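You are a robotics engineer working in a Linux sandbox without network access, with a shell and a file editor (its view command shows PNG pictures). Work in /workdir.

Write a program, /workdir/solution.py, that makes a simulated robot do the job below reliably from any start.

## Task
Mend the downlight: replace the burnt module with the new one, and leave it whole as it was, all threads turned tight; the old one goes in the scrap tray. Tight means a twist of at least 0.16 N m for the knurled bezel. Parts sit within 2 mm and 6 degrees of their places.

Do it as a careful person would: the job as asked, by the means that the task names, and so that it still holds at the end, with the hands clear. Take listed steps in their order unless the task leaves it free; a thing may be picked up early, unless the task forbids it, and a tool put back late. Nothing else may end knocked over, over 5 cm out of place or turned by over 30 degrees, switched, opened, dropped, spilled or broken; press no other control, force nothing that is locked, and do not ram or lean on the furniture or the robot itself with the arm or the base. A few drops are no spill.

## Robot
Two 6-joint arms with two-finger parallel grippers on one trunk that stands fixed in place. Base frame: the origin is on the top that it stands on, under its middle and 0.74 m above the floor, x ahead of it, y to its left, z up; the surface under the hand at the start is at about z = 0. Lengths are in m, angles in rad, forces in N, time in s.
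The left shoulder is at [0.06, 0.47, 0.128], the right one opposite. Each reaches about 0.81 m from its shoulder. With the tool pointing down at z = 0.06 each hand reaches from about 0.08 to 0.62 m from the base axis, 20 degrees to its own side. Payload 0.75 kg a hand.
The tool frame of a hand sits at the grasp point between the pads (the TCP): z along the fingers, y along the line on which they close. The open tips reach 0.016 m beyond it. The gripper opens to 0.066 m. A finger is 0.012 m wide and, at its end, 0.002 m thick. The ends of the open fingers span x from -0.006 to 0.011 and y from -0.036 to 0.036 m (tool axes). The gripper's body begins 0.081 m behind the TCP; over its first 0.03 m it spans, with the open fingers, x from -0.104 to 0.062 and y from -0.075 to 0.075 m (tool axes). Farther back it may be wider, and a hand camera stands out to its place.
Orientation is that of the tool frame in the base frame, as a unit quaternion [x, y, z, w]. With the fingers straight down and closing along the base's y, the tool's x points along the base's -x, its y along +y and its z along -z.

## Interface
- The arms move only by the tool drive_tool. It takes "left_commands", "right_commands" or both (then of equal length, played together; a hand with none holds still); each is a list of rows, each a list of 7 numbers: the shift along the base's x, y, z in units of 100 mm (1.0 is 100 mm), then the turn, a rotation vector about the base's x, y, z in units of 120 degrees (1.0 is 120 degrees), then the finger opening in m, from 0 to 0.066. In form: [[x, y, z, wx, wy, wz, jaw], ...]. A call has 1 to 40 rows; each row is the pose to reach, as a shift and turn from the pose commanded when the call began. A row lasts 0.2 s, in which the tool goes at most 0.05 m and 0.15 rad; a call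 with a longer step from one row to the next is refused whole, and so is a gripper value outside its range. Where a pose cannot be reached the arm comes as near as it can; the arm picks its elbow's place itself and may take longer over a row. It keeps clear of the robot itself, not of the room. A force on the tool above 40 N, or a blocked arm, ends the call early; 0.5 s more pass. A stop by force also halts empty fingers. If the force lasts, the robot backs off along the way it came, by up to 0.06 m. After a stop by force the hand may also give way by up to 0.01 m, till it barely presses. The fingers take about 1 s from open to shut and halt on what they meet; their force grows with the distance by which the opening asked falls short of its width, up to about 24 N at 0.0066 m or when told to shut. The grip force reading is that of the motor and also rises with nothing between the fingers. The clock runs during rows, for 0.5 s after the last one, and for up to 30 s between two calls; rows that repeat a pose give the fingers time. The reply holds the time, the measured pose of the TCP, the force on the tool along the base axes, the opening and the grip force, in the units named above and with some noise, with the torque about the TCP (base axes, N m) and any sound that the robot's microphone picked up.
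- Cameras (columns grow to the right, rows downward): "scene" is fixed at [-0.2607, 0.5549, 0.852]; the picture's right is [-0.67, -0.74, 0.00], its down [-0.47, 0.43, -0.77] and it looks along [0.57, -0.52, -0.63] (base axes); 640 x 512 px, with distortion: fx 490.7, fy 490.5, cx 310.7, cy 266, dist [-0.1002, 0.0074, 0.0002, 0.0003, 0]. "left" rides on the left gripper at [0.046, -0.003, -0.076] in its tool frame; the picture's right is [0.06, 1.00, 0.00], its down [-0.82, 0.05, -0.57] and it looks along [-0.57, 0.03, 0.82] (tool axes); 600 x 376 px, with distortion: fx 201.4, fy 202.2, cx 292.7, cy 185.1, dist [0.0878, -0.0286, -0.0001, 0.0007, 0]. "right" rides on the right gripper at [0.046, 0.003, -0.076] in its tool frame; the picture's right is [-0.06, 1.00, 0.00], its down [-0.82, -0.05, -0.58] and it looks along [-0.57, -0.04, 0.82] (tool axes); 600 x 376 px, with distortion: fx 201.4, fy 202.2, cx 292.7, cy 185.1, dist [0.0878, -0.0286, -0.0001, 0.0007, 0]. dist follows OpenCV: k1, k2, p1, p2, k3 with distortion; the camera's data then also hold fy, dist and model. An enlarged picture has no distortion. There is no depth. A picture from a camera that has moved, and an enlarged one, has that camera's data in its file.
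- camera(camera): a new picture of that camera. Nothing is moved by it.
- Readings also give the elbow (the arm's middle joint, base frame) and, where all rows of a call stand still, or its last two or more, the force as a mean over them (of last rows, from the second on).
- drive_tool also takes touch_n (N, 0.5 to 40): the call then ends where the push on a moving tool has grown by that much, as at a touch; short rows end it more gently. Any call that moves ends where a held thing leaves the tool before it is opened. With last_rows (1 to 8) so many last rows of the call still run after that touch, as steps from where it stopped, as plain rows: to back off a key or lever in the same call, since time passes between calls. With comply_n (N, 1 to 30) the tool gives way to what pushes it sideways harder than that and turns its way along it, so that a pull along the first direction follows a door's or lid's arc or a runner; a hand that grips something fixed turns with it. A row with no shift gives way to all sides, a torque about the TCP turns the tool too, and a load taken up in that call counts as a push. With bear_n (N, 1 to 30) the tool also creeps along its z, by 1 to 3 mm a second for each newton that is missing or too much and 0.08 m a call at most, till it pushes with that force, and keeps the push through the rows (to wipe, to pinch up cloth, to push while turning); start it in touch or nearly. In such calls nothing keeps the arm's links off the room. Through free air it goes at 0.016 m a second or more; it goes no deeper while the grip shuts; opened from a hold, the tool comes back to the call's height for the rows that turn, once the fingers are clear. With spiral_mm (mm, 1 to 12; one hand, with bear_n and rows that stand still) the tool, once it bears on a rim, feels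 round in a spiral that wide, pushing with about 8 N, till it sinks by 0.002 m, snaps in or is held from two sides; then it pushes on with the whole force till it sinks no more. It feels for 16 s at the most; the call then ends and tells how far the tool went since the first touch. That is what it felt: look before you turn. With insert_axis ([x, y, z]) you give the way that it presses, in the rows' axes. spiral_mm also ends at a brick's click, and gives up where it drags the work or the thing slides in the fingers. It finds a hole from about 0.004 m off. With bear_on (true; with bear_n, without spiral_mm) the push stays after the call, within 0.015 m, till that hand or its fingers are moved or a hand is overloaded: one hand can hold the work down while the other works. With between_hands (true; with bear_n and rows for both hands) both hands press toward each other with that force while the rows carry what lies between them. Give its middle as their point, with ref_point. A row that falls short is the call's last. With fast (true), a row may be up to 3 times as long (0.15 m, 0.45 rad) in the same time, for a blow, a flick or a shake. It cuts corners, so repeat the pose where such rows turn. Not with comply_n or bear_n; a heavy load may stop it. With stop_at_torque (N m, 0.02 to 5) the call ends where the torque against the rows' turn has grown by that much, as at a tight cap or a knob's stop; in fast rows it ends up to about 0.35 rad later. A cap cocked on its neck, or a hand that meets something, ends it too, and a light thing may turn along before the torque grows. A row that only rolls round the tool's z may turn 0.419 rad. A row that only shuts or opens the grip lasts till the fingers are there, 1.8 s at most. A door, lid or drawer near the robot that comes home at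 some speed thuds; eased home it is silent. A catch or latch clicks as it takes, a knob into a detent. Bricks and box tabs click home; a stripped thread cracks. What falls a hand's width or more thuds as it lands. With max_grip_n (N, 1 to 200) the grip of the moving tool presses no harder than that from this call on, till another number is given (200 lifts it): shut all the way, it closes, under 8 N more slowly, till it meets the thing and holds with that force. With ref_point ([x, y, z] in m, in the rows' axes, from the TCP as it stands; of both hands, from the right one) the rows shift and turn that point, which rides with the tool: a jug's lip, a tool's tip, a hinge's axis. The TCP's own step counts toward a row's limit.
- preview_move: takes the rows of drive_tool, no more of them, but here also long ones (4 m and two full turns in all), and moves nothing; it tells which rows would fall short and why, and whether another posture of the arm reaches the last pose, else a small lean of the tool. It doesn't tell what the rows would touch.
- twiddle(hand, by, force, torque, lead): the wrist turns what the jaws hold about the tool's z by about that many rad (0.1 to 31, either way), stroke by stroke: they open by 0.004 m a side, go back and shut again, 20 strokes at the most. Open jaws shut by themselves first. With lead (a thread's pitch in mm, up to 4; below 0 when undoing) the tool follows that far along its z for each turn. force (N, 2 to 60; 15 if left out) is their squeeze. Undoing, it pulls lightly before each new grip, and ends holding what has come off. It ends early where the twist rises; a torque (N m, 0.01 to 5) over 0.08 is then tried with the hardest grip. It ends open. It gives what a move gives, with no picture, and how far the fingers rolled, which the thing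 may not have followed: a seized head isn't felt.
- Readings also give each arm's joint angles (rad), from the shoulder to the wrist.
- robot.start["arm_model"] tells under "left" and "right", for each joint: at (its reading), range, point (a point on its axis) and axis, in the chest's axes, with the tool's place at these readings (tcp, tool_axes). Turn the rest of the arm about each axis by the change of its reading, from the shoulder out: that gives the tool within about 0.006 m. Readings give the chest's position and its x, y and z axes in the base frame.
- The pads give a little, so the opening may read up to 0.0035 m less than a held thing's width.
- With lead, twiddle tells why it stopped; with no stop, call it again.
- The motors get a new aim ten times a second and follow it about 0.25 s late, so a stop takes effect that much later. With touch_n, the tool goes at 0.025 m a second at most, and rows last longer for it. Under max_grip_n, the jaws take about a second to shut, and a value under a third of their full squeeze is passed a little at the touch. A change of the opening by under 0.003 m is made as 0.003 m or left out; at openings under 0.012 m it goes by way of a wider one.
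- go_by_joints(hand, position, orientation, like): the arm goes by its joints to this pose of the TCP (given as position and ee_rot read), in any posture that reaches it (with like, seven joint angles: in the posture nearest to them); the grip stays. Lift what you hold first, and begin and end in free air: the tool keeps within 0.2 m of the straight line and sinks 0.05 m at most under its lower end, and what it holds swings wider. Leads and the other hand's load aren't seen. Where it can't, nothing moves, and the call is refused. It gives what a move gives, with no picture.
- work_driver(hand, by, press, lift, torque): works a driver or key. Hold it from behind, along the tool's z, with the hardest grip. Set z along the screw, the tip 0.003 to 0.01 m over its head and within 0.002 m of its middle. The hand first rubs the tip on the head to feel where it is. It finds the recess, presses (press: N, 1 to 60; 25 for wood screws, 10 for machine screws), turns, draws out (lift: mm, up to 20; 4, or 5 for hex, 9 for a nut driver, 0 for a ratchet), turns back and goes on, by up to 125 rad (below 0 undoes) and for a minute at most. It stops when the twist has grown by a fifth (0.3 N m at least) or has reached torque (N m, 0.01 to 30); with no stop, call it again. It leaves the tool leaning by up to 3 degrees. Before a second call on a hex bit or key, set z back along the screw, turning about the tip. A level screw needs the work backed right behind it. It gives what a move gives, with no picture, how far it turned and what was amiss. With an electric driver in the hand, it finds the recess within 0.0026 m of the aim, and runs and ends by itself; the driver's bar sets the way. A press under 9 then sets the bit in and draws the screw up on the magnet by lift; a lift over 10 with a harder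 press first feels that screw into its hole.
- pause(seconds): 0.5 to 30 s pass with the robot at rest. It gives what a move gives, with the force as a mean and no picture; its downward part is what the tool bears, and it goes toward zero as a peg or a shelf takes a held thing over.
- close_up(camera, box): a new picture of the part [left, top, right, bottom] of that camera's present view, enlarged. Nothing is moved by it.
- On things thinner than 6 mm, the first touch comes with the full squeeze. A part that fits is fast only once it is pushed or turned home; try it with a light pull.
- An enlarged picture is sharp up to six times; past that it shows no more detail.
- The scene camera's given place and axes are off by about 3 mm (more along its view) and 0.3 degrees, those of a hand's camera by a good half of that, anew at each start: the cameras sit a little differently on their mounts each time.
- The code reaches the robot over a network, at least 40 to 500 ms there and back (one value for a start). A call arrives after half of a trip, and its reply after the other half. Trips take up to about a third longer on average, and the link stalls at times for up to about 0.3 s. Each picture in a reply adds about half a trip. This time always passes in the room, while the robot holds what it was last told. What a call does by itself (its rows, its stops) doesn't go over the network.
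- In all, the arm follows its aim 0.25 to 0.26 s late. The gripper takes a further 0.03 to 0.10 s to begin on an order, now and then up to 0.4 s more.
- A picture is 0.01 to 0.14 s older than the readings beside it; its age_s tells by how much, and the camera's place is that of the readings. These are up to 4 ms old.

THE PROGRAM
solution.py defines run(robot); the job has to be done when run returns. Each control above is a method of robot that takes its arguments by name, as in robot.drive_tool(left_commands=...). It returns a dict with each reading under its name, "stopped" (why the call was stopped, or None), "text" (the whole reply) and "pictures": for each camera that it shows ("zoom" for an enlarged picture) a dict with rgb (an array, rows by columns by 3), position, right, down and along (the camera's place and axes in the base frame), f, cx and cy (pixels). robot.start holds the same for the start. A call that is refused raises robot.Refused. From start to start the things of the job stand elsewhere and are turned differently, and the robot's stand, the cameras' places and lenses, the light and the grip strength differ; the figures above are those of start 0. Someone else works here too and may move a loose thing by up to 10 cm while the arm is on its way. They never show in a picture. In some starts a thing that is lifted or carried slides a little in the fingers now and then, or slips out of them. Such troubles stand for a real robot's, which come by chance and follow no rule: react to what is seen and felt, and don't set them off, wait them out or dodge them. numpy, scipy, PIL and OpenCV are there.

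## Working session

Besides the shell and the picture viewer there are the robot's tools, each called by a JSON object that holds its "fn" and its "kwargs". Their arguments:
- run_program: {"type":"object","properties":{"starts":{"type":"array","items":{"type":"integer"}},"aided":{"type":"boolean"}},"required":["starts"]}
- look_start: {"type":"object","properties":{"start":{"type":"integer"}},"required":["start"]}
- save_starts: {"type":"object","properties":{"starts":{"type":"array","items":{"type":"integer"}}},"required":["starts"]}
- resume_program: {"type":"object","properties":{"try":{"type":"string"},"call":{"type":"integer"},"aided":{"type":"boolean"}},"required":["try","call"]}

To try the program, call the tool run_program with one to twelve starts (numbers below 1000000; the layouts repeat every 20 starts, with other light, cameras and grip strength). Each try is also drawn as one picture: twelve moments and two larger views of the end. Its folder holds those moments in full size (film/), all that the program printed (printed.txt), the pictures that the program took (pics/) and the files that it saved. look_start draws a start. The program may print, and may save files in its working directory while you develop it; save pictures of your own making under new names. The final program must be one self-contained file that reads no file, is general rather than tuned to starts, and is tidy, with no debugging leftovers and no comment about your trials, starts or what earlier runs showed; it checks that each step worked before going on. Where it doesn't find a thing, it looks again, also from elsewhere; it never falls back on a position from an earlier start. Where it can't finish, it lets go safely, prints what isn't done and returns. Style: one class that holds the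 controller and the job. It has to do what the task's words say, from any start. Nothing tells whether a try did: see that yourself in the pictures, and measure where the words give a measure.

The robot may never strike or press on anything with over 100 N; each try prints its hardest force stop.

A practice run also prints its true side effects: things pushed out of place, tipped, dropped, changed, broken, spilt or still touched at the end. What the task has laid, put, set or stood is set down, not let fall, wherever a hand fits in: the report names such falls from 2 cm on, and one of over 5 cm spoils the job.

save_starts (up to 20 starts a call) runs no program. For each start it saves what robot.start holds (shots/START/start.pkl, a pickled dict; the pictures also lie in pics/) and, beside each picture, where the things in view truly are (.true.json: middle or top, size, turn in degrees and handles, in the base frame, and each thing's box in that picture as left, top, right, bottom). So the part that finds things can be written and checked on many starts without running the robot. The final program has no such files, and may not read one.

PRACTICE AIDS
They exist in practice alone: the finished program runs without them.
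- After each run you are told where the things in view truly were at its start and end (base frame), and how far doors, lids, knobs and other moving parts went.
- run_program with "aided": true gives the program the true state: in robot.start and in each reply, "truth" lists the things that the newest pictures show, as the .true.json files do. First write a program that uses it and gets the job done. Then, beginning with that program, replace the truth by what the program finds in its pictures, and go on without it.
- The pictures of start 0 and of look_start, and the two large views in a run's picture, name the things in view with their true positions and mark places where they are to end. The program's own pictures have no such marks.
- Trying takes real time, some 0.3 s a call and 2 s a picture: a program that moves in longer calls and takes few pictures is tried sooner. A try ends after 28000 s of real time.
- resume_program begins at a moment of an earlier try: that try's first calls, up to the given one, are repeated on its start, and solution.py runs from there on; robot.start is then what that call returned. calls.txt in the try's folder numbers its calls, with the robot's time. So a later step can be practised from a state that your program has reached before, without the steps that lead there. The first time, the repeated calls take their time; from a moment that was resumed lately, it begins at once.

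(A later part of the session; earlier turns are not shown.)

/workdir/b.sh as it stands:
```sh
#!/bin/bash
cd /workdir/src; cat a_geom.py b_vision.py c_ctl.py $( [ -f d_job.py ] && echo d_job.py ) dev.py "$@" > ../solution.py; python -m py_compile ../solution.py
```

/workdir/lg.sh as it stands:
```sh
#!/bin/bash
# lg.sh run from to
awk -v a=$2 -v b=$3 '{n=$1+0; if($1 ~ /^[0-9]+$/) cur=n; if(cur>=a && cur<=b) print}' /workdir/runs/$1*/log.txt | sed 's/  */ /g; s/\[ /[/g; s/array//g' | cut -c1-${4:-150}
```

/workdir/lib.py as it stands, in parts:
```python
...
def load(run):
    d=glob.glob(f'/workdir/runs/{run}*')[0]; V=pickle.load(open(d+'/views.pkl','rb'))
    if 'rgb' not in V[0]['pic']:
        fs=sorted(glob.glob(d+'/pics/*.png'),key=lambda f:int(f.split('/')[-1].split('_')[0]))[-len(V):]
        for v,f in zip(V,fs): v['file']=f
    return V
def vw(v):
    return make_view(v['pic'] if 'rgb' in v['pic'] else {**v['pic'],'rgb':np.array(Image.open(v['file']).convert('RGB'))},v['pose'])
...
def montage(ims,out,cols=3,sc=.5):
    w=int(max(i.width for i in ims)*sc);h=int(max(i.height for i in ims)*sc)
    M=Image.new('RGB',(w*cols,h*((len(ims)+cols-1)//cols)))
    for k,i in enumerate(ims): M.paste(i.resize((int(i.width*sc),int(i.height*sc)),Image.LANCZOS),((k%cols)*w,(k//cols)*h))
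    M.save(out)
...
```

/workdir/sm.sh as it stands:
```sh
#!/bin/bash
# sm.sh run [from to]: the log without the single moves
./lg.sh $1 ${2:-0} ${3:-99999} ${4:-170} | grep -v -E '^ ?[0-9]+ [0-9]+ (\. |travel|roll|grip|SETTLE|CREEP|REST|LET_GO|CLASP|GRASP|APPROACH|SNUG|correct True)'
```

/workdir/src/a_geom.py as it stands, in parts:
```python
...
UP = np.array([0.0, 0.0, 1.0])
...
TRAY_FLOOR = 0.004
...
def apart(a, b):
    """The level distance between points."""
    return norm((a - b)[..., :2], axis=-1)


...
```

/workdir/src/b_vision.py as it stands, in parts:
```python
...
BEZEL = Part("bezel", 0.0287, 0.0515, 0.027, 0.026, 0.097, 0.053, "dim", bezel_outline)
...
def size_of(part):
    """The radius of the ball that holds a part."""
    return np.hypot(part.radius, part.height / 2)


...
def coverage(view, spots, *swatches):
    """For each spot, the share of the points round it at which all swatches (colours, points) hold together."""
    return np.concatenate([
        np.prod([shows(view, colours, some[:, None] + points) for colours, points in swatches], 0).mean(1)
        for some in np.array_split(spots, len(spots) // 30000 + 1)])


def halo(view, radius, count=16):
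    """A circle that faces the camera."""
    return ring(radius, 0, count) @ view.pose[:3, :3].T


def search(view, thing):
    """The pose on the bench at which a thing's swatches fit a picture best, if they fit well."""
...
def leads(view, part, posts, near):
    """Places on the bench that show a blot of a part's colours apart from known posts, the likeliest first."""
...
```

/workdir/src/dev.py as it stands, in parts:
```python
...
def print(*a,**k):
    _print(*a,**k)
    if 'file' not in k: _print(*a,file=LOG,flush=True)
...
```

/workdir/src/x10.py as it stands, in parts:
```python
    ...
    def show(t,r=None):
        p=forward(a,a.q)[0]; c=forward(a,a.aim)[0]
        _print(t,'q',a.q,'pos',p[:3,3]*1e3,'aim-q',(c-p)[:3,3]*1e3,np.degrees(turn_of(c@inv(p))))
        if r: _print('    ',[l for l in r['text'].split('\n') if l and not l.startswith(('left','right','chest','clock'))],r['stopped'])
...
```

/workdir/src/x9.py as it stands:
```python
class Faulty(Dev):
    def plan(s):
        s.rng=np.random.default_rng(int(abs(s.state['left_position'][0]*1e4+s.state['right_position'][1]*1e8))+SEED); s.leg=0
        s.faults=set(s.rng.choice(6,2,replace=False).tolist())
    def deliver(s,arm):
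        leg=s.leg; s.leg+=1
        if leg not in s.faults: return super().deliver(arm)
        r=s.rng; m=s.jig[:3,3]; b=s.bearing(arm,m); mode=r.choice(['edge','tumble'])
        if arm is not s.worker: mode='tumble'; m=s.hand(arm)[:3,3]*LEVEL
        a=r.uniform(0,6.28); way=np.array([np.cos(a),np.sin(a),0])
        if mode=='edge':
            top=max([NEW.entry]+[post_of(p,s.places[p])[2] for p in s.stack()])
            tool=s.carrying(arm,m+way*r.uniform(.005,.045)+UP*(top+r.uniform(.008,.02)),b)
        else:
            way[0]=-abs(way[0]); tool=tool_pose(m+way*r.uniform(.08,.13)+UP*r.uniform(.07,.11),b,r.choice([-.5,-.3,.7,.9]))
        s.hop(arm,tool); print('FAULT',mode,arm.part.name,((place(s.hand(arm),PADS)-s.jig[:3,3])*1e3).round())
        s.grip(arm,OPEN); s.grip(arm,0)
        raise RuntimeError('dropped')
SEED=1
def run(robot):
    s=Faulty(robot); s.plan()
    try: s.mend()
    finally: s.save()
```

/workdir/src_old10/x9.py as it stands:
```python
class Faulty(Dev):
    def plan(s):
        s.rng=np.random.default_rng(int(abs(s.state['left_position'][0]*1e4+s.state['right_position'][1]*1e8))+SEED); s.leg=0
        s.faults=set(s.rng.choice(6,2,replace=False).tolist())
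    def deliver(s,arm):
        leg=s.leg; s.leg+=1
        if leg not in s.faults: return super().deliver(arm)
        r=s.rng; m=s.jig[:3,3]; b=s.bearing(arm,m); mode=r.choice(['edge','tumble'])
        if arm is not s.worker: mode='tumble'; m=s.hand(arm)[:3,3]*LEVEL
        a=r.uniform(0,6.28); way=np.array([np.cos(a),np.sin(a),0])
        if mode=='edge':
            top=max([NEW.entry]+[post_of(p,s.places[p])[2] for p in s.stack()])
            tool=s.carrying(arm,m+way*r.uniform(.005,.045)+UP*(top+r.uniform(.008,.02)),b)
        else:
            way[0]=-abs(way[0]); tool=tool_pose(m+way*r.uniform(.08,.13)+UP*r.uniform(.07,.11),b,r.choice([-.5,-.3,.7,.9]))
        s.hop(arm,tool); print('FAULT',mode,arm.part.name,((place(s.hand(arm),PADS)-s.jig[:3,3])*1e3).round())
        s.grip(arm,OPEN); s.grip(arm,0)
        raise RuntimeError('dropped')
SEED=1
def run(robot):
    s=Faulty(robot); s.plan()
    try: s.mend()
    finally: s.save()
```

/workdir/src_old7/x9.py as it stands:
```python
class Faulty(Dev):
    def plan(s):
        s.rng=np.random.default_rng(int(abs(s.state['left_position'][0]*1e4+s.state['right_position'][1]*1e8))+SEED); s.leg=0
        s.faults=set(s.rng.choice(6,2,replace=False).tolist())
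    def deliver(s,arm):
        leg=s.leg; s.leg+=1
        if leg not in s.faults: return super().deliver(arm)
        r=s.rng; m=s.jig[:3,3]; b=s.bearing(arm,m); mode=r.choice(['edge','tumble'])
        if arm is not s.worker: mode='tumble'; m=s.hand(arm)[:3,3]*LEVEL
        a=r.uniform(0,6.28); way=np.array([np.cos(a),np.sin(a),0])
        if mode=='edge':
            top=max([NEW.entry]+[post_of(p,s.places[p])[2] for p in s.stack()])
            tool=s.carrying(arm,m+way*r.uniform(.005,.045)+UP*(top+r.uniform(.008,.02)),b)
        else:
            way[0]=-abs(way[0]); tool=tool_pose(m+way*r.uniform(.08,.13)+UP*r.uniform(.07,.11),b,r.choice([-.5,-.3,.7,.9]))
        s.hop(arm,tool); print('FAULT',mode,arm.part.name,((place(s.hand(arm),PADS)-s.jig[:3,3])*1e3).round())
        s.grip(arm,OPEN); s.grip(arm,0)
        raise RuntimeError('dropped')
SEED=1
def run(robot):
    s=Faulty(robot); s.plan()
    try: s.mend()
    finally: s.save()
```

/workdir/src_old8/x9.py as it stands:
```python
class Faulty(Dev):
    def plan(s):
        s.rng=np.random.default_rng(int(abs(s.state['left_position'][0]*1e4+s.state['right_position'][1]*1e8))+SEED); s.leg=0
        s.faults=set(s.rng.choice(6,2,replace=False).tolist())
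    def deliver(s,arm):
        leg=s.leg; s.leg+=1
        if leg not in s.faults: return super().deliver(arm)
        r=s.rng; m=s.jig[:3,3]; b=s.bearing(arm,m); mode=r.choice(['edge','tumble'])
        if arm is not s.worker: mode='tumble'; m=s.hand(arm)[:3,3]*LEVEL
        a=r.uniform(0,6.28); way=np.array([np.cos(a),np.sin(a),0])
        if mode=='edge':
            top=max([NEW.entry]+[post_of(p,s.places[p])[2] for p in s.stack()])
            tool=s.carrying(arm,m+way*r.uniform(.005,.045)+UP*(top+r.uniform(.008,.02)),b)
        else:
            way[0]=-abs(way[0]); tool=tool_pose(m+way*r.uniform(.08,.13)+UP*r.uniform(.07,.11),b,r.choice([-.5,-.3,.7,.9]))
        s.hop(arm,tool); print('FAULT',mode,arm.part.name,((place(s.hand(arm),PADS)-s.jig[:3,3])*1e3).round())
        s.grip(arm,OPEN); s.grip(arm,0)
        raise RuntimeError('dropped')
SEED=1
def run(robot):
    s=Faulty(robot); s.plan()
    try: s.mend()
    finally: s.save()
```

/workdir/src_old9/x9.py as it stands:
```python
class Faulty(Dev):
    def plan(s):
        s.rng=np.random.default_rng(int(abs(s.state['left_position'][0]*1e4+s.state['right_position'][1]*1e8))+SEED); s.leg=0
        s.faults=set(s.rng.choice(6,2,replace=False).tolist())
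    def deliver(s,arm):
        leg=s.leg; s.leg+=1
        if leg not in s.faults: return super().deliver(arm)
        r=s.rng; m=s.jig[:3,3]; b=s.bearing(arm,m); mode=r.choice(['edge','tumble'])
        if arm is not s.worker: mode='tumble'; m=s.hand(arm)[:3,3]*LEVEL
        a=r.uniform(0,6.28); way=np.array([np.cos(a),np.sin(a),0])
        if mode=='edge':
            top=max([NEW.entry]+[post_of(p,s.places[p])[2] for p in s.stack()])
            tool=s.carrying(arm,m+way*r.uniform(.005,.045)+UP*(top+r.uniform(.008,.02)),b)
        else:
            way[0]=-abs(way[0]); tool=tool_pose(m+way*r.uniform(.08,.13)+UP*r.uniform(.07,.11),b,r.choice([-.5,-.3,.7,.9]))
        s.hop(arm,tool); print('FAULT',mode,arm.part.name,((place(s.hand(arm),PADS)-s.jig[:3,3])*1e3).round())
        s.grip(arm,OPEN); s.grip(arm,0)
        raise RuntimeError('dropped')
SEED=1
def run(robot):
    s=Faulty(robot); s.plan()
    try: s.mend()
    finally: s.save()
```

```bash
cd /workdir; cat > an96.py <<'E'
import glob,re,sys,numpy as np,collections
num=lambda s:[float(x) for x in s.split()]
C=collections.defaultdict(list)
for d in sorted(sum((glob.glob(f'runs/{p}_*') for p in sys.argv[1:]),[])):
    try: T=open(d+'/log.txt').read()
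    except: continue
    for b in T.split('===='):
        if ' SEAT ' in b and 'REVIEW' in b:
            s=re.search(r'sight .*score \d+ (.*?) at \[(.*?)\] tilt (\S+) yaw (\S+)',b.split('REVIEW')[1])
            if s: C[s[1]].append((*num(s[2]),float(s[3]),d[5:]))
for k,v in C.items():
    A=np.array([x[:4] for x in v]); r=np.hypot(A[:,0],A[:,1])
    print(k,len(v),'r',np.percentile(r,[50,90,100]).round(2),'z',np.percentile(A[:,2],[0,50,100]).round(1),'tilt',A[:,3].max(),[x for x,q in zip(v,r) if q>1.3])
E
python an96.py 039 040 042 043 044 045 046 048; grep -E 'sight.*(PAIR|lens|bezel)' runs/048_start135/log.txt | tail -4 | sed 's/\[.[a-z ]*.,.*\] share/share/' | tr -s ' '; grep 'correct' runs/048_start135/log.txt | tr -s ' ' | head -24
```

```text
new module 78 r [0.47 0.84 1.2 ] z [59.7 60.  60.8] tilt 0.4 []
reflector with its lens 77 r [0.65 1.12 1.62] z [70.5 70.9 71.4] tilt 1.0 [(0.95, 1.31, 71.14, 0.4, '048_start135')]
bezel 76 r [0.38 0.58 1.08] z [52.6 53.2 53.5] tilt 0.5 []
reflector 9 r [0.66 0.8  0.98] z [70.5 70.9 71.1] tilt 0.2 []
451 546 sight left [321.59 2.27 84.29] share 0.91 score 201 reflector with its lens at [ 0.96 2.14 70.4 ] tilt 0.7 yaw 179.9
493 583 sight left [320.64 0.96 0. ] share 0.89 score 191 reflector with its lens at [-0.3 -0.38 71.22] tilt 0.4 yaw -0.0
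495 587 sight left [210.28 90.6 25.75] ['beze'] share 0.99 score 162 bezel at [210.03 91.1 -0.07] tilt 0.3 yaw 180.0
552 636 sight left [320.64 0.96 0. ] share 0.82 score 119 bezel at [-0.43 0.33 53.19] tilt 0.3 yaw -180.0
 8 15 correct True share 0.97 [ -0.94 9.29 3.72 -67.42 29.5 40.3 ]
 10 16 correct True share 0.96 [-0.71 -0.42 1.16 -2.45 1.94 3.07]
 12 20 correct True share 0.98 [ 1.37 1.19 -0.76 4.82 0.43 1.43]
 14 27 correct True share 0.85 [0.35 0.97 1.4 4.04 1.83 0.26]
 16 30 correct True share 0.81 [ 0.06 -0.39 0.04 -0.62 -0.56 0.16]
 18 38 correct True share 0.97 [ 0.02 -0.03 0.14 -0.18 -0.13 0.3 ]
 20 43 correct True share 0.98 [ 0.05 -0.01 -0.17 -0.21 -0.06 0.02]
117 163 correct True share 0.98 [-0.01 -0. 0.18 -0.02 0.06 0.03]
216 270 correct True share 0.93 [ -2.04 9.43 0.29 -47.55 -9.18 71.17]
249 327 correct True share 0.95 [ -2.99 9.93 0. -50.15 -11.04 71.68]
305 399 correct True share 0.92 [ -2.75 9.21 -0.13 -46.57 -11.32 71.86]
334 425 correct True share 0.88 [-0.1 0.14 0.08 -0.7 -0.25 1.04]
339 437 correct True share 0.83 [-0. 0.01 0.07 0.06 0.06 0.07]
378 474 correct True share 0.91 [-0.01 -0. -0.08 0.01 -0.55 -0.03]
384 481 correct True share 0.86 [-0.05 -0.01 0.11 0.01 0.14 0.03]
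419 515 correct True share 0.92 [-0.04 -0.02 -0.24 -0. -0.84 -0.06]
495 587 correct True share 0.99 [ 0.01 -0. 0.03 -0.01 -0.14 0. ]
```

```bash
cd /workdir; sed -i 's/^SEED=1/SEED=2/' src/x9.py; ./b.sh x9.py
```

```text
(no output)
```

{"fn": "run_program", "kwargs": {"starts": [143,144,145,146,147,148,149,150,151,152,153,154]}}

```text
start 143: the program ran to its end; ended at 710 s after 545 calls; force stops 0; side effects: wr burnt was dropped, not set down; picture: runs/049_start143/film.png
truly, at the start (base frame, m): new module middle [0.25, -0.169, 0.008], turned 38.0 degrees; frosted lens middle [0.317, -0.05, 0.091], turned -90.0 degrees; knurled bezel middle [0.317, -0.05, 0.074], turned -90.0 degrees; scrap tray top [0.307, 0.235, 0.004], turned -87.0 degrees; leaflet middle [0.507, -0.187, 0.133], turned -92.0 degrees; scrap tray middle [0.307, 0.235, 0.018], turned -87.0 degrees
truly, at the end (base frame, m): round reflector middle [0.316, -0.05, 0.08], turned -81.0 degrees; frosted lens middle [0.316, -0.05, 0.091], turned -85.0 degrees; knurled bezel middle [0.317, -0.05, 0.075], turned 115.0 degrees; burnt module middle [0.325, 0.221, 0.012], turned 91.0 degrees; scrap tray top [0.307, 0.235, 0.004], turned -87.0 degrees; scrap tray middle [0.307, 0.235, 0.018], turned -87.0 degrees; leaflet middle [0.507, -0.187, 0.133], turned -92.0 degrees; screw holder middle [0.217, 0.81, 0.008], turned -90.0 degrees
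FAULT tumble burnt module [-61.  63.  87.]
Trouble: dropped.
Trouble: the fingers meet something on their way to the burnt module.
Trouble: the left arm does not get where it is sent.
FAULT tumble burnt module [-48. 211.  98.]
Trouble: dropped.
The bezel is down and holds a twist of over 0.25 N m.
The downlight is mended.

start 144: the program ran to its end; ended at 2600 s after 1090 calls; force stops 0; side effects: none; picture: runs/049_start144/film.png
truly, at the start (base frame, m): new module middle [0.181, -0.297, 0.008], turned -129.0 degrees; frosted lens middle [0.317, -0.05, 0.091], turned -90.0 degrees; knurled bezel middle [0.317, -0.05, 0.074], turned -90.0 degrees; scrap tray top [0.307, 0.235, 0.004], turned -87.0 degrees; scrap tray middle [0.307, 0.235, 0.018], turned -87.0 degrees; leaflet middle [0.499, -0.163, 0.133], turned -81.0 degrees
truly, at the end (base frame, m): new module middle [0.299, -0.048, 0.068], turned -101.0 degrees; round reflector middle [0.262, -0.188, 0.009], turned -95.0 degrees; frosted lens middle [0.263, -0.188, 0.02], turned -95.0 degrees; knurled bezel middle [0.192, -0.077, 0.026], turned 123.0 degrees; burnt module middle [0.308, 0.237, 0.012], turned -72.0 degrees; scrap tray top [0.307, 0.235, 0.004], turned -87.0 degrees; scrap tray middle [0.307, 0.235, 0.018], turned -87.0 degrees; leaflet middle [0.499, -0.163, 0.133], turned -81.0 degrees; screw holder middle [0.217, 0.81, 0.008], turned -90.0 degrees
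FAULT tumble burnt module [-61. 108.  74.]
Trouble: dropped.
FAULT edge new module [-8.  1. 81.]
Trouble: dropped.
Trouble: the new module is nowhere to be seen.
Trouble: the new module is nowhere to be seen.
Trouble: the new module is nowhere to be seen.
Trouble: the new module is nowhere to be seen.
Trouble: the new module is nowhere to be seen.
Trouble: the new module is nowhere to be seen.
Trouble: the new module is nowhere to be seen.
Trouble: the new module is nowhere to be seen.
Trouble: the new module is nowhere to be seen.
Trouble: the new module is nowhere to be seen.
Trouble: the new module is nowhere to be seen.
Trouble: the new module is nowhere to be seen.
Trouble: the new module is nowhere to be seen.
Not done: the new module is not fitted; the reflector is not fitted; the lens is not fitted; the bezel is not fitted; the bezel is not tightened on the mended lamp.

start 145: the program ran to its end; ended at 2120 s after 1010 calls; force stops 0; side effects: wr bezel on the floor; picture: runs/049_start145/film.png
truly, at the start (base frame, m): new module middle [0.289, -0.261, 0.008], turned -173.0 degrees; frosted lens middle [0.317, -0.1, 0.091], turned -90.0 degrees; knurled bezel middle [0.317, -0.1, 0.074], turned -90.0 degrees; scrap tray top [0.307, 0.185, 0.004], turned -87.0 degrees; scrap tray middle [0.307, 0.185, 0.018], turned -87.0 degrees; leaflet middle [0.565, -0.047, 0.133], turned -89.0 degrees
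truly, at the end (base frame, m): new module middle [0.289, -0.261, 0.008], turned -173.0 degrees; round reflector middle [0.317, -0.1, 0.08], turned -90.0 degrees; frosted lens middle [0.318, -0.1, 0.091], turned -90.0 degrees; burnt module middle [0.317, -0.1, 0.068], turned -90.0 degrees; scrap tray top [0.307, 0.185, 0.004], turned -87.0 degrees; scrap tray middle [0.307, 0.185, 0.018], turned -87.0 degrees; screw holder middle [0.217, 0.76, 0.008], turned -90.0 degrees
FAULT edge bezel [-10.  -3. 136.]
Trouble: dropped.
Trouble: the bezel is nowhere to be seen.
Trouble: the bezel is nowhere to be seen.
Trouble: the bezel is nowhere to be seen.
Trouble: the bezel is nowhere to be seen.
Trouble: the bezel is nowhere to be seen.
Trouble: the bezel is nowhere to be seen.
Trouble: the bezel is nowhere to be seen.
Trouble: the bezel is nowhere to be seen.
Trouble: the bezel is nowhere to be seen.
Trouble: the bezel is nowhere to be seen.
Trouble: the bezel is nowhere to be seen.
Trouble: the bezel is nowhere to be seen.
Trouble: the bezel is nowhere to be seen.
Trouble: the bezel is nowhere to be seen.
Not done: the burnt module is not in the scrap tray; the new module is not fitted; the bezel is not fitted; the bezel is not tightened on the mended lamp.

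start 146: the program ran to its end; ended at 568 s after 380 calls; force stops 0; side effects: none; picture: runs/049_start146/film.png
truly, at the start (base frame, m): new module middle [0.221, -0.226, 0.008], turned -113.0 degrees; frosted lens middle [0.267, -0.05, 0.091], turned -90.0 degrees; knurled bezel middle [0.267, -0.05, 0.074], turned -90.0 degrees; scrap tray top [0.257, 0.235, 0.004], turned -87.0 degrees; leaflet middle [0.472, -0.168, 0.133], turned -86.0 degrees; scrap tray middle [0.257, 0.235, 0.018], turned -87.0 degrees
truly, at the end (base frame, m): frosted lens middle [0.267, -0.051, 0.091], turned -91.0 degrees; knurled bezel middle [0.267, -0.05, 0.074], turned 95.0 degrees; burnt module middle [0.255, 0.233, 0.012], turned -127.0 degrees; scrap tray top [0.257, 0.235, 0.004], turned -87.0 degrees; scrap tray middle [0.257, 0.235, 0.018], turned -87.0 degrees; leaflet middle [0.472, -0.168, 0.133], turned -86.0 degrees; screw holder middle [0.167, 0.81, 0.008], turned -90.0 degrees
FAULT tumble bezel [-99.  75.  91.]
Trouble: dropped.
FAULT tumble burnt module [-78.  51. 107.]
Trouble: dropped.
The bezel is down and holds a twist of over 0.24 N m.
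The downlight is mended.

start 147: the program ran to its end; ended at 749 s after 451 calls; force stops 0; side effects: none; picture: runs/049_start147/film.png
truly, at the start (base frame, m): new module middle [0.389, -0.279, 0.008], turned -111.0 degrees; frosted lens middle [0.367, -0.15, 0.091], turned -90.0 degrees; knurled bezel middle [0.367, -0.15, 0.074], turned -90.0 degrees; scrap tray top [0.357, 0.135, 0.004], turned -87.0 degrees; scrap tray middle [0.357, 0.135, 0.018], turned -87.0 degrees; leaflet middle [0.575, -0.173, 0.133], turned -85.0 degrees
truly, at the end (base frame, m): frosted lens middle [0.367, -0.149, 0.091], turned -90.0 degrees; knurled bezel middle [0.367, -0.15, 0.075], turned 89.0 degrees; burnt module middle [0.357, 0.135, 0.012], turned -53.0 degrees; scrap tray top [0.357, 0.135, 0.004], turned -87.0 degrees; scrap tray middle [0.357, 0.135, 0.018], turned -87.0 degrees
FAULT edge bezel [-21.  -8. 138.]
Trouble: dropped.
FAULT edge new module [ 17. -31.  88.]
Trouble: dropped.
The bezel is down and holds a twist of over 0.24 N m.
The downlight is mended.

start 148: the program ran to its end; ended at 645 s after 467 calls; force stops 0; side effects: none; picture: runs/049_start148/film.png
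truly, at the start (base frame, m): new module middle [0.429, -0.338, 0.008], turned 5.0 degrees; frosted lens middle [0.367, -0.1, 0.091], turned -90.0 degrees; knurled bezel middle [0.367, -0.1, 0.074], turned -90.0 degrees; scrap tray top [0.357, 0.185, 0.004], turned -87.0 degrees; scrap tray middle [0.357, 0.185, 0.018], turned -87.0 degrees; leaflet middle [0.576, -0.006, 0.133], turned -81.0 degrees
truly, at the end (base frame, m): frosted lens middle [0.367, -0.101, 0.091], turned -87.0 degrees; knurled bezel middle [0.367, -0.1, 0.075], turned 96.0 degrees; burnt module middle [0.355, 0.185, 0.012], turned -17.0 degrees; scrap tray top [0.357, 0.185, 0.004], turned -87.0 degrees; scrap tray middle [0.357, 0.185, 0.018], turned -87.0 degrees
FAULT tumble burnt module [-132.   -7.   83.]
Trouble: dropped.
FAULT tumble burnt module [-155.  178.  110.]
Trouble: dropped.
The bezel is down and holds a twist of over 0.27 N m.
The downlight is mended.

start 149: the program ran to its end; ended at 2697 s after 1115 calls; force stops 0; side effects: none; picture: runs/049_start149/film.png
truly, at the start (base frame, m): new module middle [0.338, -0.245, 0.008], turned -26.0 degrees; frosted lens middle [0.367, -0.05, 0.091], turned -90.0 degrees; knurled bezel middle [0.367, -0.05, 0.074], turned -90.0 degrees; scrap tray top [0.357, 0.235, 0.004], turned -87.0 degrees; scrap tray middle [0.357, 0.235, 0.018], turned -87.0 degrees; leaflet middle [0.582, -0.035, 0.133], turned -80.0 degrees
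truly, at the end (base frame, m): new module middle [0.241, -0.057, 0.059], turned -73.0 degrees; round reflector middle [0.313, -0.208, 0.009], turned -94.0 degrees; frosted lens middle [0.312, -0.208, 0.02], turned -94.0 degrees; knurled bezel middle [0.242, -0.079, 0.026], turned 116.0 degrees; scrap tray middle [0.357, 0.235, 0.018], turned -87.0 degrees; screw holder middle [0.267, 0.81, 0.008], turned -90.0 degrees
FAULT tumble new module [-118.   20.   84.]
Trouble: dropped.
FAULT tumble new module [-121.   -4.   98.]
Trouble: dropped.
Trouble: the new module is nowhere to be seen.
Trouble: the new module is nowhere to be seen.
Trouble: the new module is nowhere to be seen.
Trouble: the new module is nowhere to be seen.
Trouble: the new module is nowhere to be seen.
Trouble: the new module is nowhere to be seen.
Trouble: the new module is nowhere to be seen.
Trouble: the new module is nowhere to be seen.
Trouble: the new module is nowhere to be seen.
Trouble: the new module is nowhere to be seen.
Trouble: the new module is nowhere to be seen.
Trouble: the new module is nowhere to be seen.
Trouble: the new module is nowhere to be seen.
Not done: the new module is not fitted; the reflector is not fitted; the lens is not fitted; the bezel is not fitted; the bezel is not tightened on the mended lamp.

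start 150: the program ran to its end; ended at 1070 s after 583 calls; force stops 1, the hardest at 45 N; side effects: none; picture: runs/049_start150/film.png
truly, at the start (base frame, m): new module middle [0.252, -0.057, 0.008], turned 109.0 degrees; frosted lens middle [0.317, 0.05, 0.091], turned -90.0 degrees; knurled bezel middle [0.317, 0.05, 0.074], turned -90.0 degrees; scrap tray top [0.307, 0.335, 0.004], turned -87.0 degrees; leaflet middle [0.491, -0.053, 0.133], turned -92.0 degrees; scrap tray middle [0.307, 0.335, 0.018], turned -87.0 degrees
truly, at the end (base frame, m): frosted lens middle [0.317, 0.05, 0.091], turned -91.0 degrees; knurled bezel middle [0.317, 0.05, 0.075], turned 113.0 degrees; burnt module middle [0.306, 0.336, 0.012], turned -59.0 degrees; scrap tray top [0.307, 0.335, 0.004], turned -87.0 degrees; scrap tray middle [0.307, 0.335, 0.018], turned -87.0 degrees
FAULT tumble new module [-68.  55.  96.]
Trouble: dropped.
FAULT edge new module [ 24. -11.  95.]
Trouble: dropped.
Trouble: the new module is nowhere to be seen.
Trouble: stopped in row 1 (left hand): the force on the tool passed its limit at 45 N (the readings are from after the stop); the commanded pose is now the measured one.
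The bezel is down and holds a twist of over 0.28 N m.
The downlight is mended.

start 151: the program ran to its end; ended at 724 s after 462 calls; force stops 0; side effects: none; picture: runs/049_start151/film.png
truly, at the start (base frame, m): new module middle [0.138, -0.063, 0.008], turned 101.0 degrees; frosted lens middle [0.317, 0.0, 0.091], turned -90.0 degrees; knurled bezel middle [0.317, 0.0, 0.074], turned -90.0 degrees; scrap tray top [0.307, 0.285, 0.004], turned -87.0 degrees; leaflet middle [0.517, -0.141, 0.133], turned -84.0 degrees; scrap tray middle [0.307, 0.285, 0.018], turned -87.0 degrees
truly, at the end (base frame, m): frosted lens middle [0.317, 0.0, 0.09], turned -90.0 degrees; knurled bezel middle [0.317, 0.0, 0.075], turned 112.0 degrees; burnt module middle [0.307, 0.284, 0.012], turned -69.0 degrees; scrap tray top [0.307, 0.285, 0.004], turned -87.0 degrees; scrap tray middle [0.307, 0.285, 0.018], turned -87.0 degrees
FAULT tumble new module [-94. -63.  74.]
Trouble: dropped.
FAULT tumble new module [-106.  -59.   76.]
Trouble: dropped.
The bezel is down and holds a twist of over 0.25 N m.
The downlight is mended.

start 152: the program ran to its end; ended at 824 s after 629 calls; force stops 0; side effects: none; picture: runs/049_start152/film.png
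truly, at the start (base frame, m): new module middle [0.142, -0.062, 0.008], turned -130.0 degrees; frosted lens middle [0.367, 0.0, 0.091], turned -90.0 degrees; knurled bezel middle [0.367, 0.0, 0.074], turned -90.0 degrees; scrap tray top [0.357, 0.285, 0.004], turned -87.0 degrees; scrap tray middle [0.357, 0.285, 0.018], turned -87.0 degrees; leaflet middle [0.618, 0.061, 0.133], turned -93.0 degrees
truly, at the end (base frame, m): frosted lens middle [0.367, 0.0, 0.091], turned -136.0 degrees; knurled bezel middle [0.367, 0.0, 0.074], turned -43.0 degrees; burnt module middle [0.353, 0.286, 0.012], turned -66.0 degrees; scrap tray top [0.357, 0.285, 0.004], turned -87.0 degrees; scrap tray middle [0.357, 0.285, 0.018], turned -87.0 degrees
FAULT edge bezel [  6. -35. 144.]
Trouble: dropped.
FAULT tumble reflector with its lens [-14.  85.  72.]
Trouble: dropped.
Trouble: the lens is not in the hand as it should be.
Trouble: the bezel is not in the hand as it should be.
The bezel is down and holds a twist of over 0.39 N m.
The downlight is mended.

start 153: the program ran to its end; ended at 742 s after 512 calls; force stops 0; side effects: none; picture: runs/049_start153/film.png
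truly, at the start (base frame, m): new module middle [0.404, -0.097, 0.008], turned -46.0 degrees; frosted lens middle [0.367, 0.0, 0.091], turned -90.0 degrees; knurled bezel middle [0.367, 0.0, 0.074], turned -90.0 degrees; scrap tray top [0.357, 0.285, 0.004], turned -87.0 degrees; scrap tray middle [0.357, 0.285, 0.018], turned -87.0 degrees; leaflet middle [0.594, 0.043, 0.133], turned -99.0 degrees
truly, at the end (base frame, m): frosted lens middle [0.366, 0.0, 0.09], turned -90.0 degrees; knurled bezel middle [0.367, 0.0, 0.075], turned 34.0 degrees; burnt module middle [0.37, 0.255, 0.012], turned -64.0 degrees; scrap tray middle [0.357, 0.285, 0.018], turned -87.0 degrees
FAULT tumble new module [-59. -70. 103.]
Trouble: dropped.
FAULT edge new module [ 24. -10.  95.]
Trouble: dropped.
The bezel is down and holds a twist of over 0.24 N m.
The downlight is mended.

start 154: the program ran to its end; ended at 2540 s after 1040 calls; force stops 0; side effects: none; picture: runs/049_start154/film.png
truly, at the start (base frame, m): new module middle [0.271, 0.043, 0.008], turned 126.0 degrees; frosted lens middle [0.367, 0.0, 0.091], turned -90.0 degrees; knurled bezel middle [0.367, 0.0, 0.074], turned -90.0 degrees; scrap tray top [0.357, 0.285, 0.004], turned -87.0 degrees; scrap tray middle [0.357, 0.285, 0.018], turned -87.0 degrees; leaflet middle [0.602, -0.004, 0.133], turned -97.0 degrees
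truly, at the end (base frame, m): new module middle [0.067, -0.008, 0.02], turned 11.0 degrees; round reflector middle [0.283, 0.136, 0.009], turned -89.0 degrees; frosted lens middle [0.283, 0.136, 0.02], turned -89.0 degrees; knurled bezel middle [0.474, 0.019, 0.026], turned 61.0 degrees; burnt module middle [0.354, 0.286, 0.012], turned -64.0 degrees; scrap tray top [0.357, 0.285, 0.004], turned -87.0 degrees; scrap tray middle [0.357, 0.285, 0.018], turned -87.0 degrees
FAULT edge bezel [ 18.  14. 136.]
Trouble: dropped.
Trouble: the bezel is nowhere to be seen.
Trouble: the bezel is nowhere to be seen.
Trouble: the bezel is nowhere to be seen.
Trouble: the bezel is nowhere to be seen.
Trouble: the bezel is nowhere to be seen.
Trouble: the bezel is nowhere to be seen.
Trouble: the bezel is nowhere to be seen.
Trouble: the bezel is nowhere to be seen.
FAULT edge new module [-9. 16. 94.]
Trouble: dropped.
Trouble: the left arm does not get where it is sent.
Trouble: the fingers meet something on their way to the new module.
Trouble: the left arm does not get where it is sent.
Trouble: the fingers meet something on their way to the new module.
Trouble: the left arm does not get where it is sent.
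Not done: the new module is not fitted; the reflector is not fitted; the lens is not fitted; the bezel is not fitted; the bezel is not tightened on the mended lamp.
```

```bash
cd /workdir; n=$(grep -A1 'Trouble: dropped' runs/049_start144/log.txt | tail -1 | awk '{print $1}'); ./sm.sh 049_start144 $n $((n+30)) 130 | grep -v ==== | head -24; python - <<E
from lib import *
ims=[]
for run in '049_start144','049_start149':
    T=open(glob.glob('runs/'+run+'*')[0]+'/log.txt').read(); n=int(T.split('Trouble: dropped.\n')[-1].split()[0])
    V=[v for v in load(run) if v['n']>n]; print(run,n,[(v['n'],v['tag'][0],v['centre'] is None) for v in V[:14]])
    ims+=[Image.open(v['file']).convert('RGB') for v in (V[:4] if '144' in run else [v for v in V if v['centre'] is None][:4])]
montage(ims,'mine/show.png',4,.7)
E
```

```text
Trouble: dropped.
233 324 REVIEW
235 325 sight right [315.2 -61.14 0. ] ['new '] None
237 331 sight right [315.2 -61.14 0. ] ['new '] None
239 338 sight right [315.2 -61.14 0. ] ['new '] None
239 338 FIND
239 338 scan scene new module
241 338 sight scene [275. 142.5 0. ] ['new '] None
242 338 sight scene [546.5 40. 0. ] ['new '] None
243 338 sight scene [373.33 16.67 0. ] ['new '] None
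243 338 scan left new module
245 338 sight left [395. 162.5 0. ] ['new '] None
246 338 sight left [263.33 113.33 0. ] ['new '] None
247 338 sight left [386.67 108.33 0. ] ['new '] None
247 338 scan right new module
249 338 sight right [377.86 4.29 0. ] ['new '] None
250 338 sight right [385. -117.5 0. ] ['new '] None
251 338 sight right [418. 20. 0.] ['new '] None
251 338 REVIEW
253 380 sight right [315.2 -61.14 0. ] ['new '] None
049_start144 224 [(235, 'r', False), (237, 'r', False), (239, 'r', False), (240, 's', True), (241, 's', False), (242, 's', False), (243, 's', False), (244, 'l', True), (245, 'l', False), (246, 'l', False), (247, 'l', False), (248, 'r', True), (249, 'r', False), (250, 'r', False)]
049_start149 268 [(278, 'r', False), (280, 'r', False), (282, 'r', False), (283, 's', True), (284, 's', False), (285, 's', False), (286, 's', False), (287, 'l', True), (288, 'l', False), (289, 'l', False), (290, 'r', True), (292, 'r', False), (294, 'r', False), (296, 'r', False)]
```

View /workdir/mine/show.png

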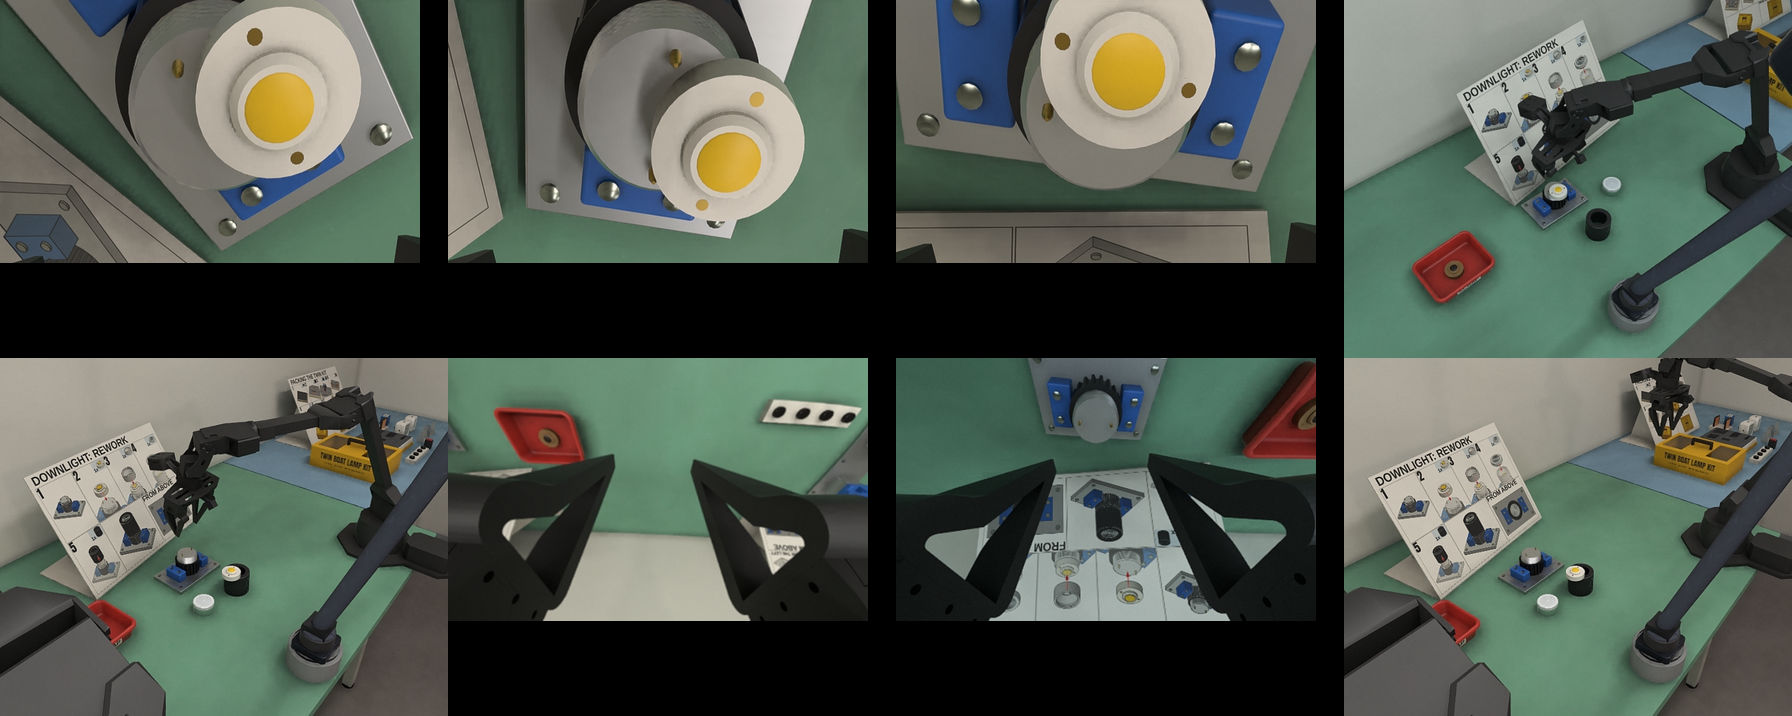

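```bash
cd /workdir; ./sm.sh 049_start154 0 2000 150 | grep -E 'sight.*bezel at|Trouble|TAKE' | sed 's/\[.[a-z ]*.,.*\] share/share/' | cut -c1-140 | head -40; python - <<E
from lib import *
ims=[]
run='049_start154'
T=open(glob.glob('runs/'+run+'*')[0]+'/log.txt').read(); n=int(T.split('Trouble: dropped.\n')[1].split()[0])
V=[v for v in load(run) if v['n']>n and v['centre'] is None][:12]; print([(v['n'],v['tag'][0]) for v in V])
montage([Image.open(v['file']).convert('RGB') for v in V],'mine/show.png',4,.6)
E
```

```text
 68 140 TAKE bezel
 70 142 sight left [372.46 4.38 79.06] share 0.82 score 120 bezel at [-0.43 0.49 53.2
Trouble: dropped.
Trouble: the bezel is nowhere to be seen.
Trouble: the bezel is nowhere to be seen.
Trouble: the bezel is nowhere to be seen.
Trouble: the bezel is nowhere to be seen.
Trouble: the bezel is nowhere to be seen.
Trouble: the bezel is nowhere to be seen.
Trouble: the bezel is nowhere to be seen.
Trouble: the bezel is nowhere to be seen.
658 1561 sight right [427.5 27.5 0. ] share 0.87 score 131 bezel at [445.49 34.7 0.98] tilt 178.8 yaw -180.0
658 1561 TAKE lens
689 1611 TAKE burnt module
719 1661 TAKE new module
Trouble: dropped.
778 1798 TAKE new module
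Trouble: the left arm does not get where it is sent.
837 1970 TAKE new module
Trouble: the fingers meet something on their way to the new module.
901 2143 TAKE new module
Trouble: the left arm does not get where it is sent.
960 2316 TAKE new module
Trouble: the fingers meet something on their way to the new module.
1025 2511 TAKE new module
Trouble: the left arm does not get where it is sent.
[(108, 's'), (112, 'l'), (116, 'r'), (123, 's'), (128, 'l'), (133, 'l'), (138, 'l'), (143, 'l'), (149, 'r'), (154, 'r'), (159, 'r'), (164, 'r')]
```

View /workdir/mine/show.png

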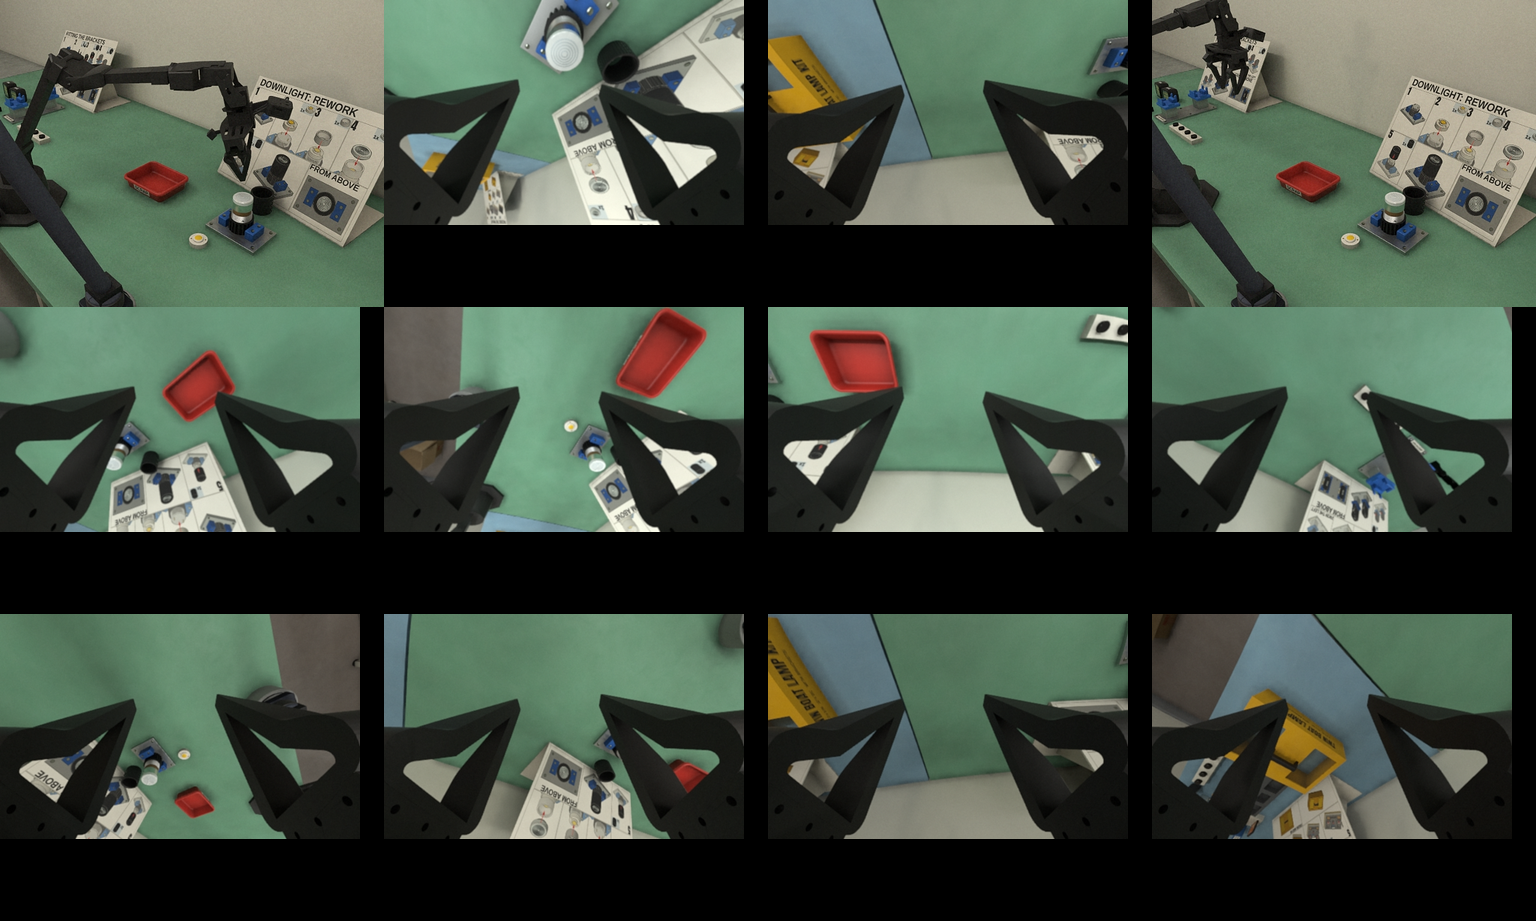

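```bash
cd /workdir; cat > an97.py <<'E'
from lib import *
run='049_start154'; true=np.array([.474+.005,.019+.004,0])
for v in [v for v in load(run) if v.get('scan')=='bezel'][:12]:
    view=vw(v); posts=v['posts']; L=list(islice(leads(view,BEZEL,posts[posts[:,2]>TRAY_FLOOR],v['near']),15))
    p=(true+UP*BEZEL.hold)[None]; size=size_of(BEZEL); s=halo(view,1.2*size+.005)
    print(v['n'],v['tag'],len(L),[(k,int(apart(q,true)*1e3)) for k,q in enumerate(L) if apart(q,true)<.07],
      'want %.2f'%coverage(view,p,("wanted",np.vstack([halo(view,sh*BEZEL.radius,8) for sh in(.3,.8)])))[0],'sur %.2f'%coverage(view,p,("green red known",s),("green red known",-s))[0],'one %.2f'%coverage(view,p,("green red known",s))[0])
E
python an97.py; ./sm.sh 049_start154 108 168 100 | grep sight | awk '{printf "%s %s %s %s| ",$1,$4,$5,$6}'
```

```text
108 scene 8 [(0, 61)] want 0.81 sur 0.00 one 0.50
112 left 4 [(0, 46)] want 1.00 sur 0.24 one 0.62
116 right 3 [] want 1.00 sur 0.00 one 0.09
123 scene 7 [(1, 58)] want 0.81 sur 0.00 one 0.50
128 left 11 [(1, 49)] want 1.00 sur 0.12 one 0.56
133 left 7 [] want 1.00 sur 0.00 one 0.27
138 left 4 [] want 0.25 sur 0.00 one 0.19
143 left 3 [] want 0.00 sur 0.00 one 0.00
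149 right 9 [(5, 55)] want 0.42 sur 0.00 one 0.44
154 right 15 [(4, 51)] want 0.64 sur 0.00 one 0.17
159 right 4 [] want 0.00 sur 0.00 one 0.00
164 right 0 [] want 0.00 sur 0.00 one 0.00
109 scene [426.79 -8.93| 110 scene [45. 171.54| 111 scene [58.33 255.| 113 left [433.75 32.5| 114 left [349.17 -143.33| 115 left [275. -280.| 117 right [327.22 -105.56| 118 right [376.67 -350.42| 119 right [413.33 -18.33| 121 left [372.77 3.72| 124 scene [44.62 169.23| 125 scene [428.75 -6.87| 126 scene [58.75 255.| 129 left [268.33 123.33| 130 left [435. 46.36| 131 left [318.12 -56.25| 134 left [314. 169.| 135 left [90. 95.| 136 left [432.69 81.92| 139 left [436.82 358.64| 140 left [560. 280.| 141 left [426.87 592.5| 144 left [411.25 621.25| 145 left [577.5 645.| 146 left [543.75 558.75| 150 right [312.31 -170.77| 151 right [265. 210.| 152 right [91.67 -80.83| 155 right [325. 100.| 156 right [354.29 265.36| 157 right [415. 160.| 160 right [430.83 -360.| 161 right [350. -135.| 162 right [575. -278.33| 
```

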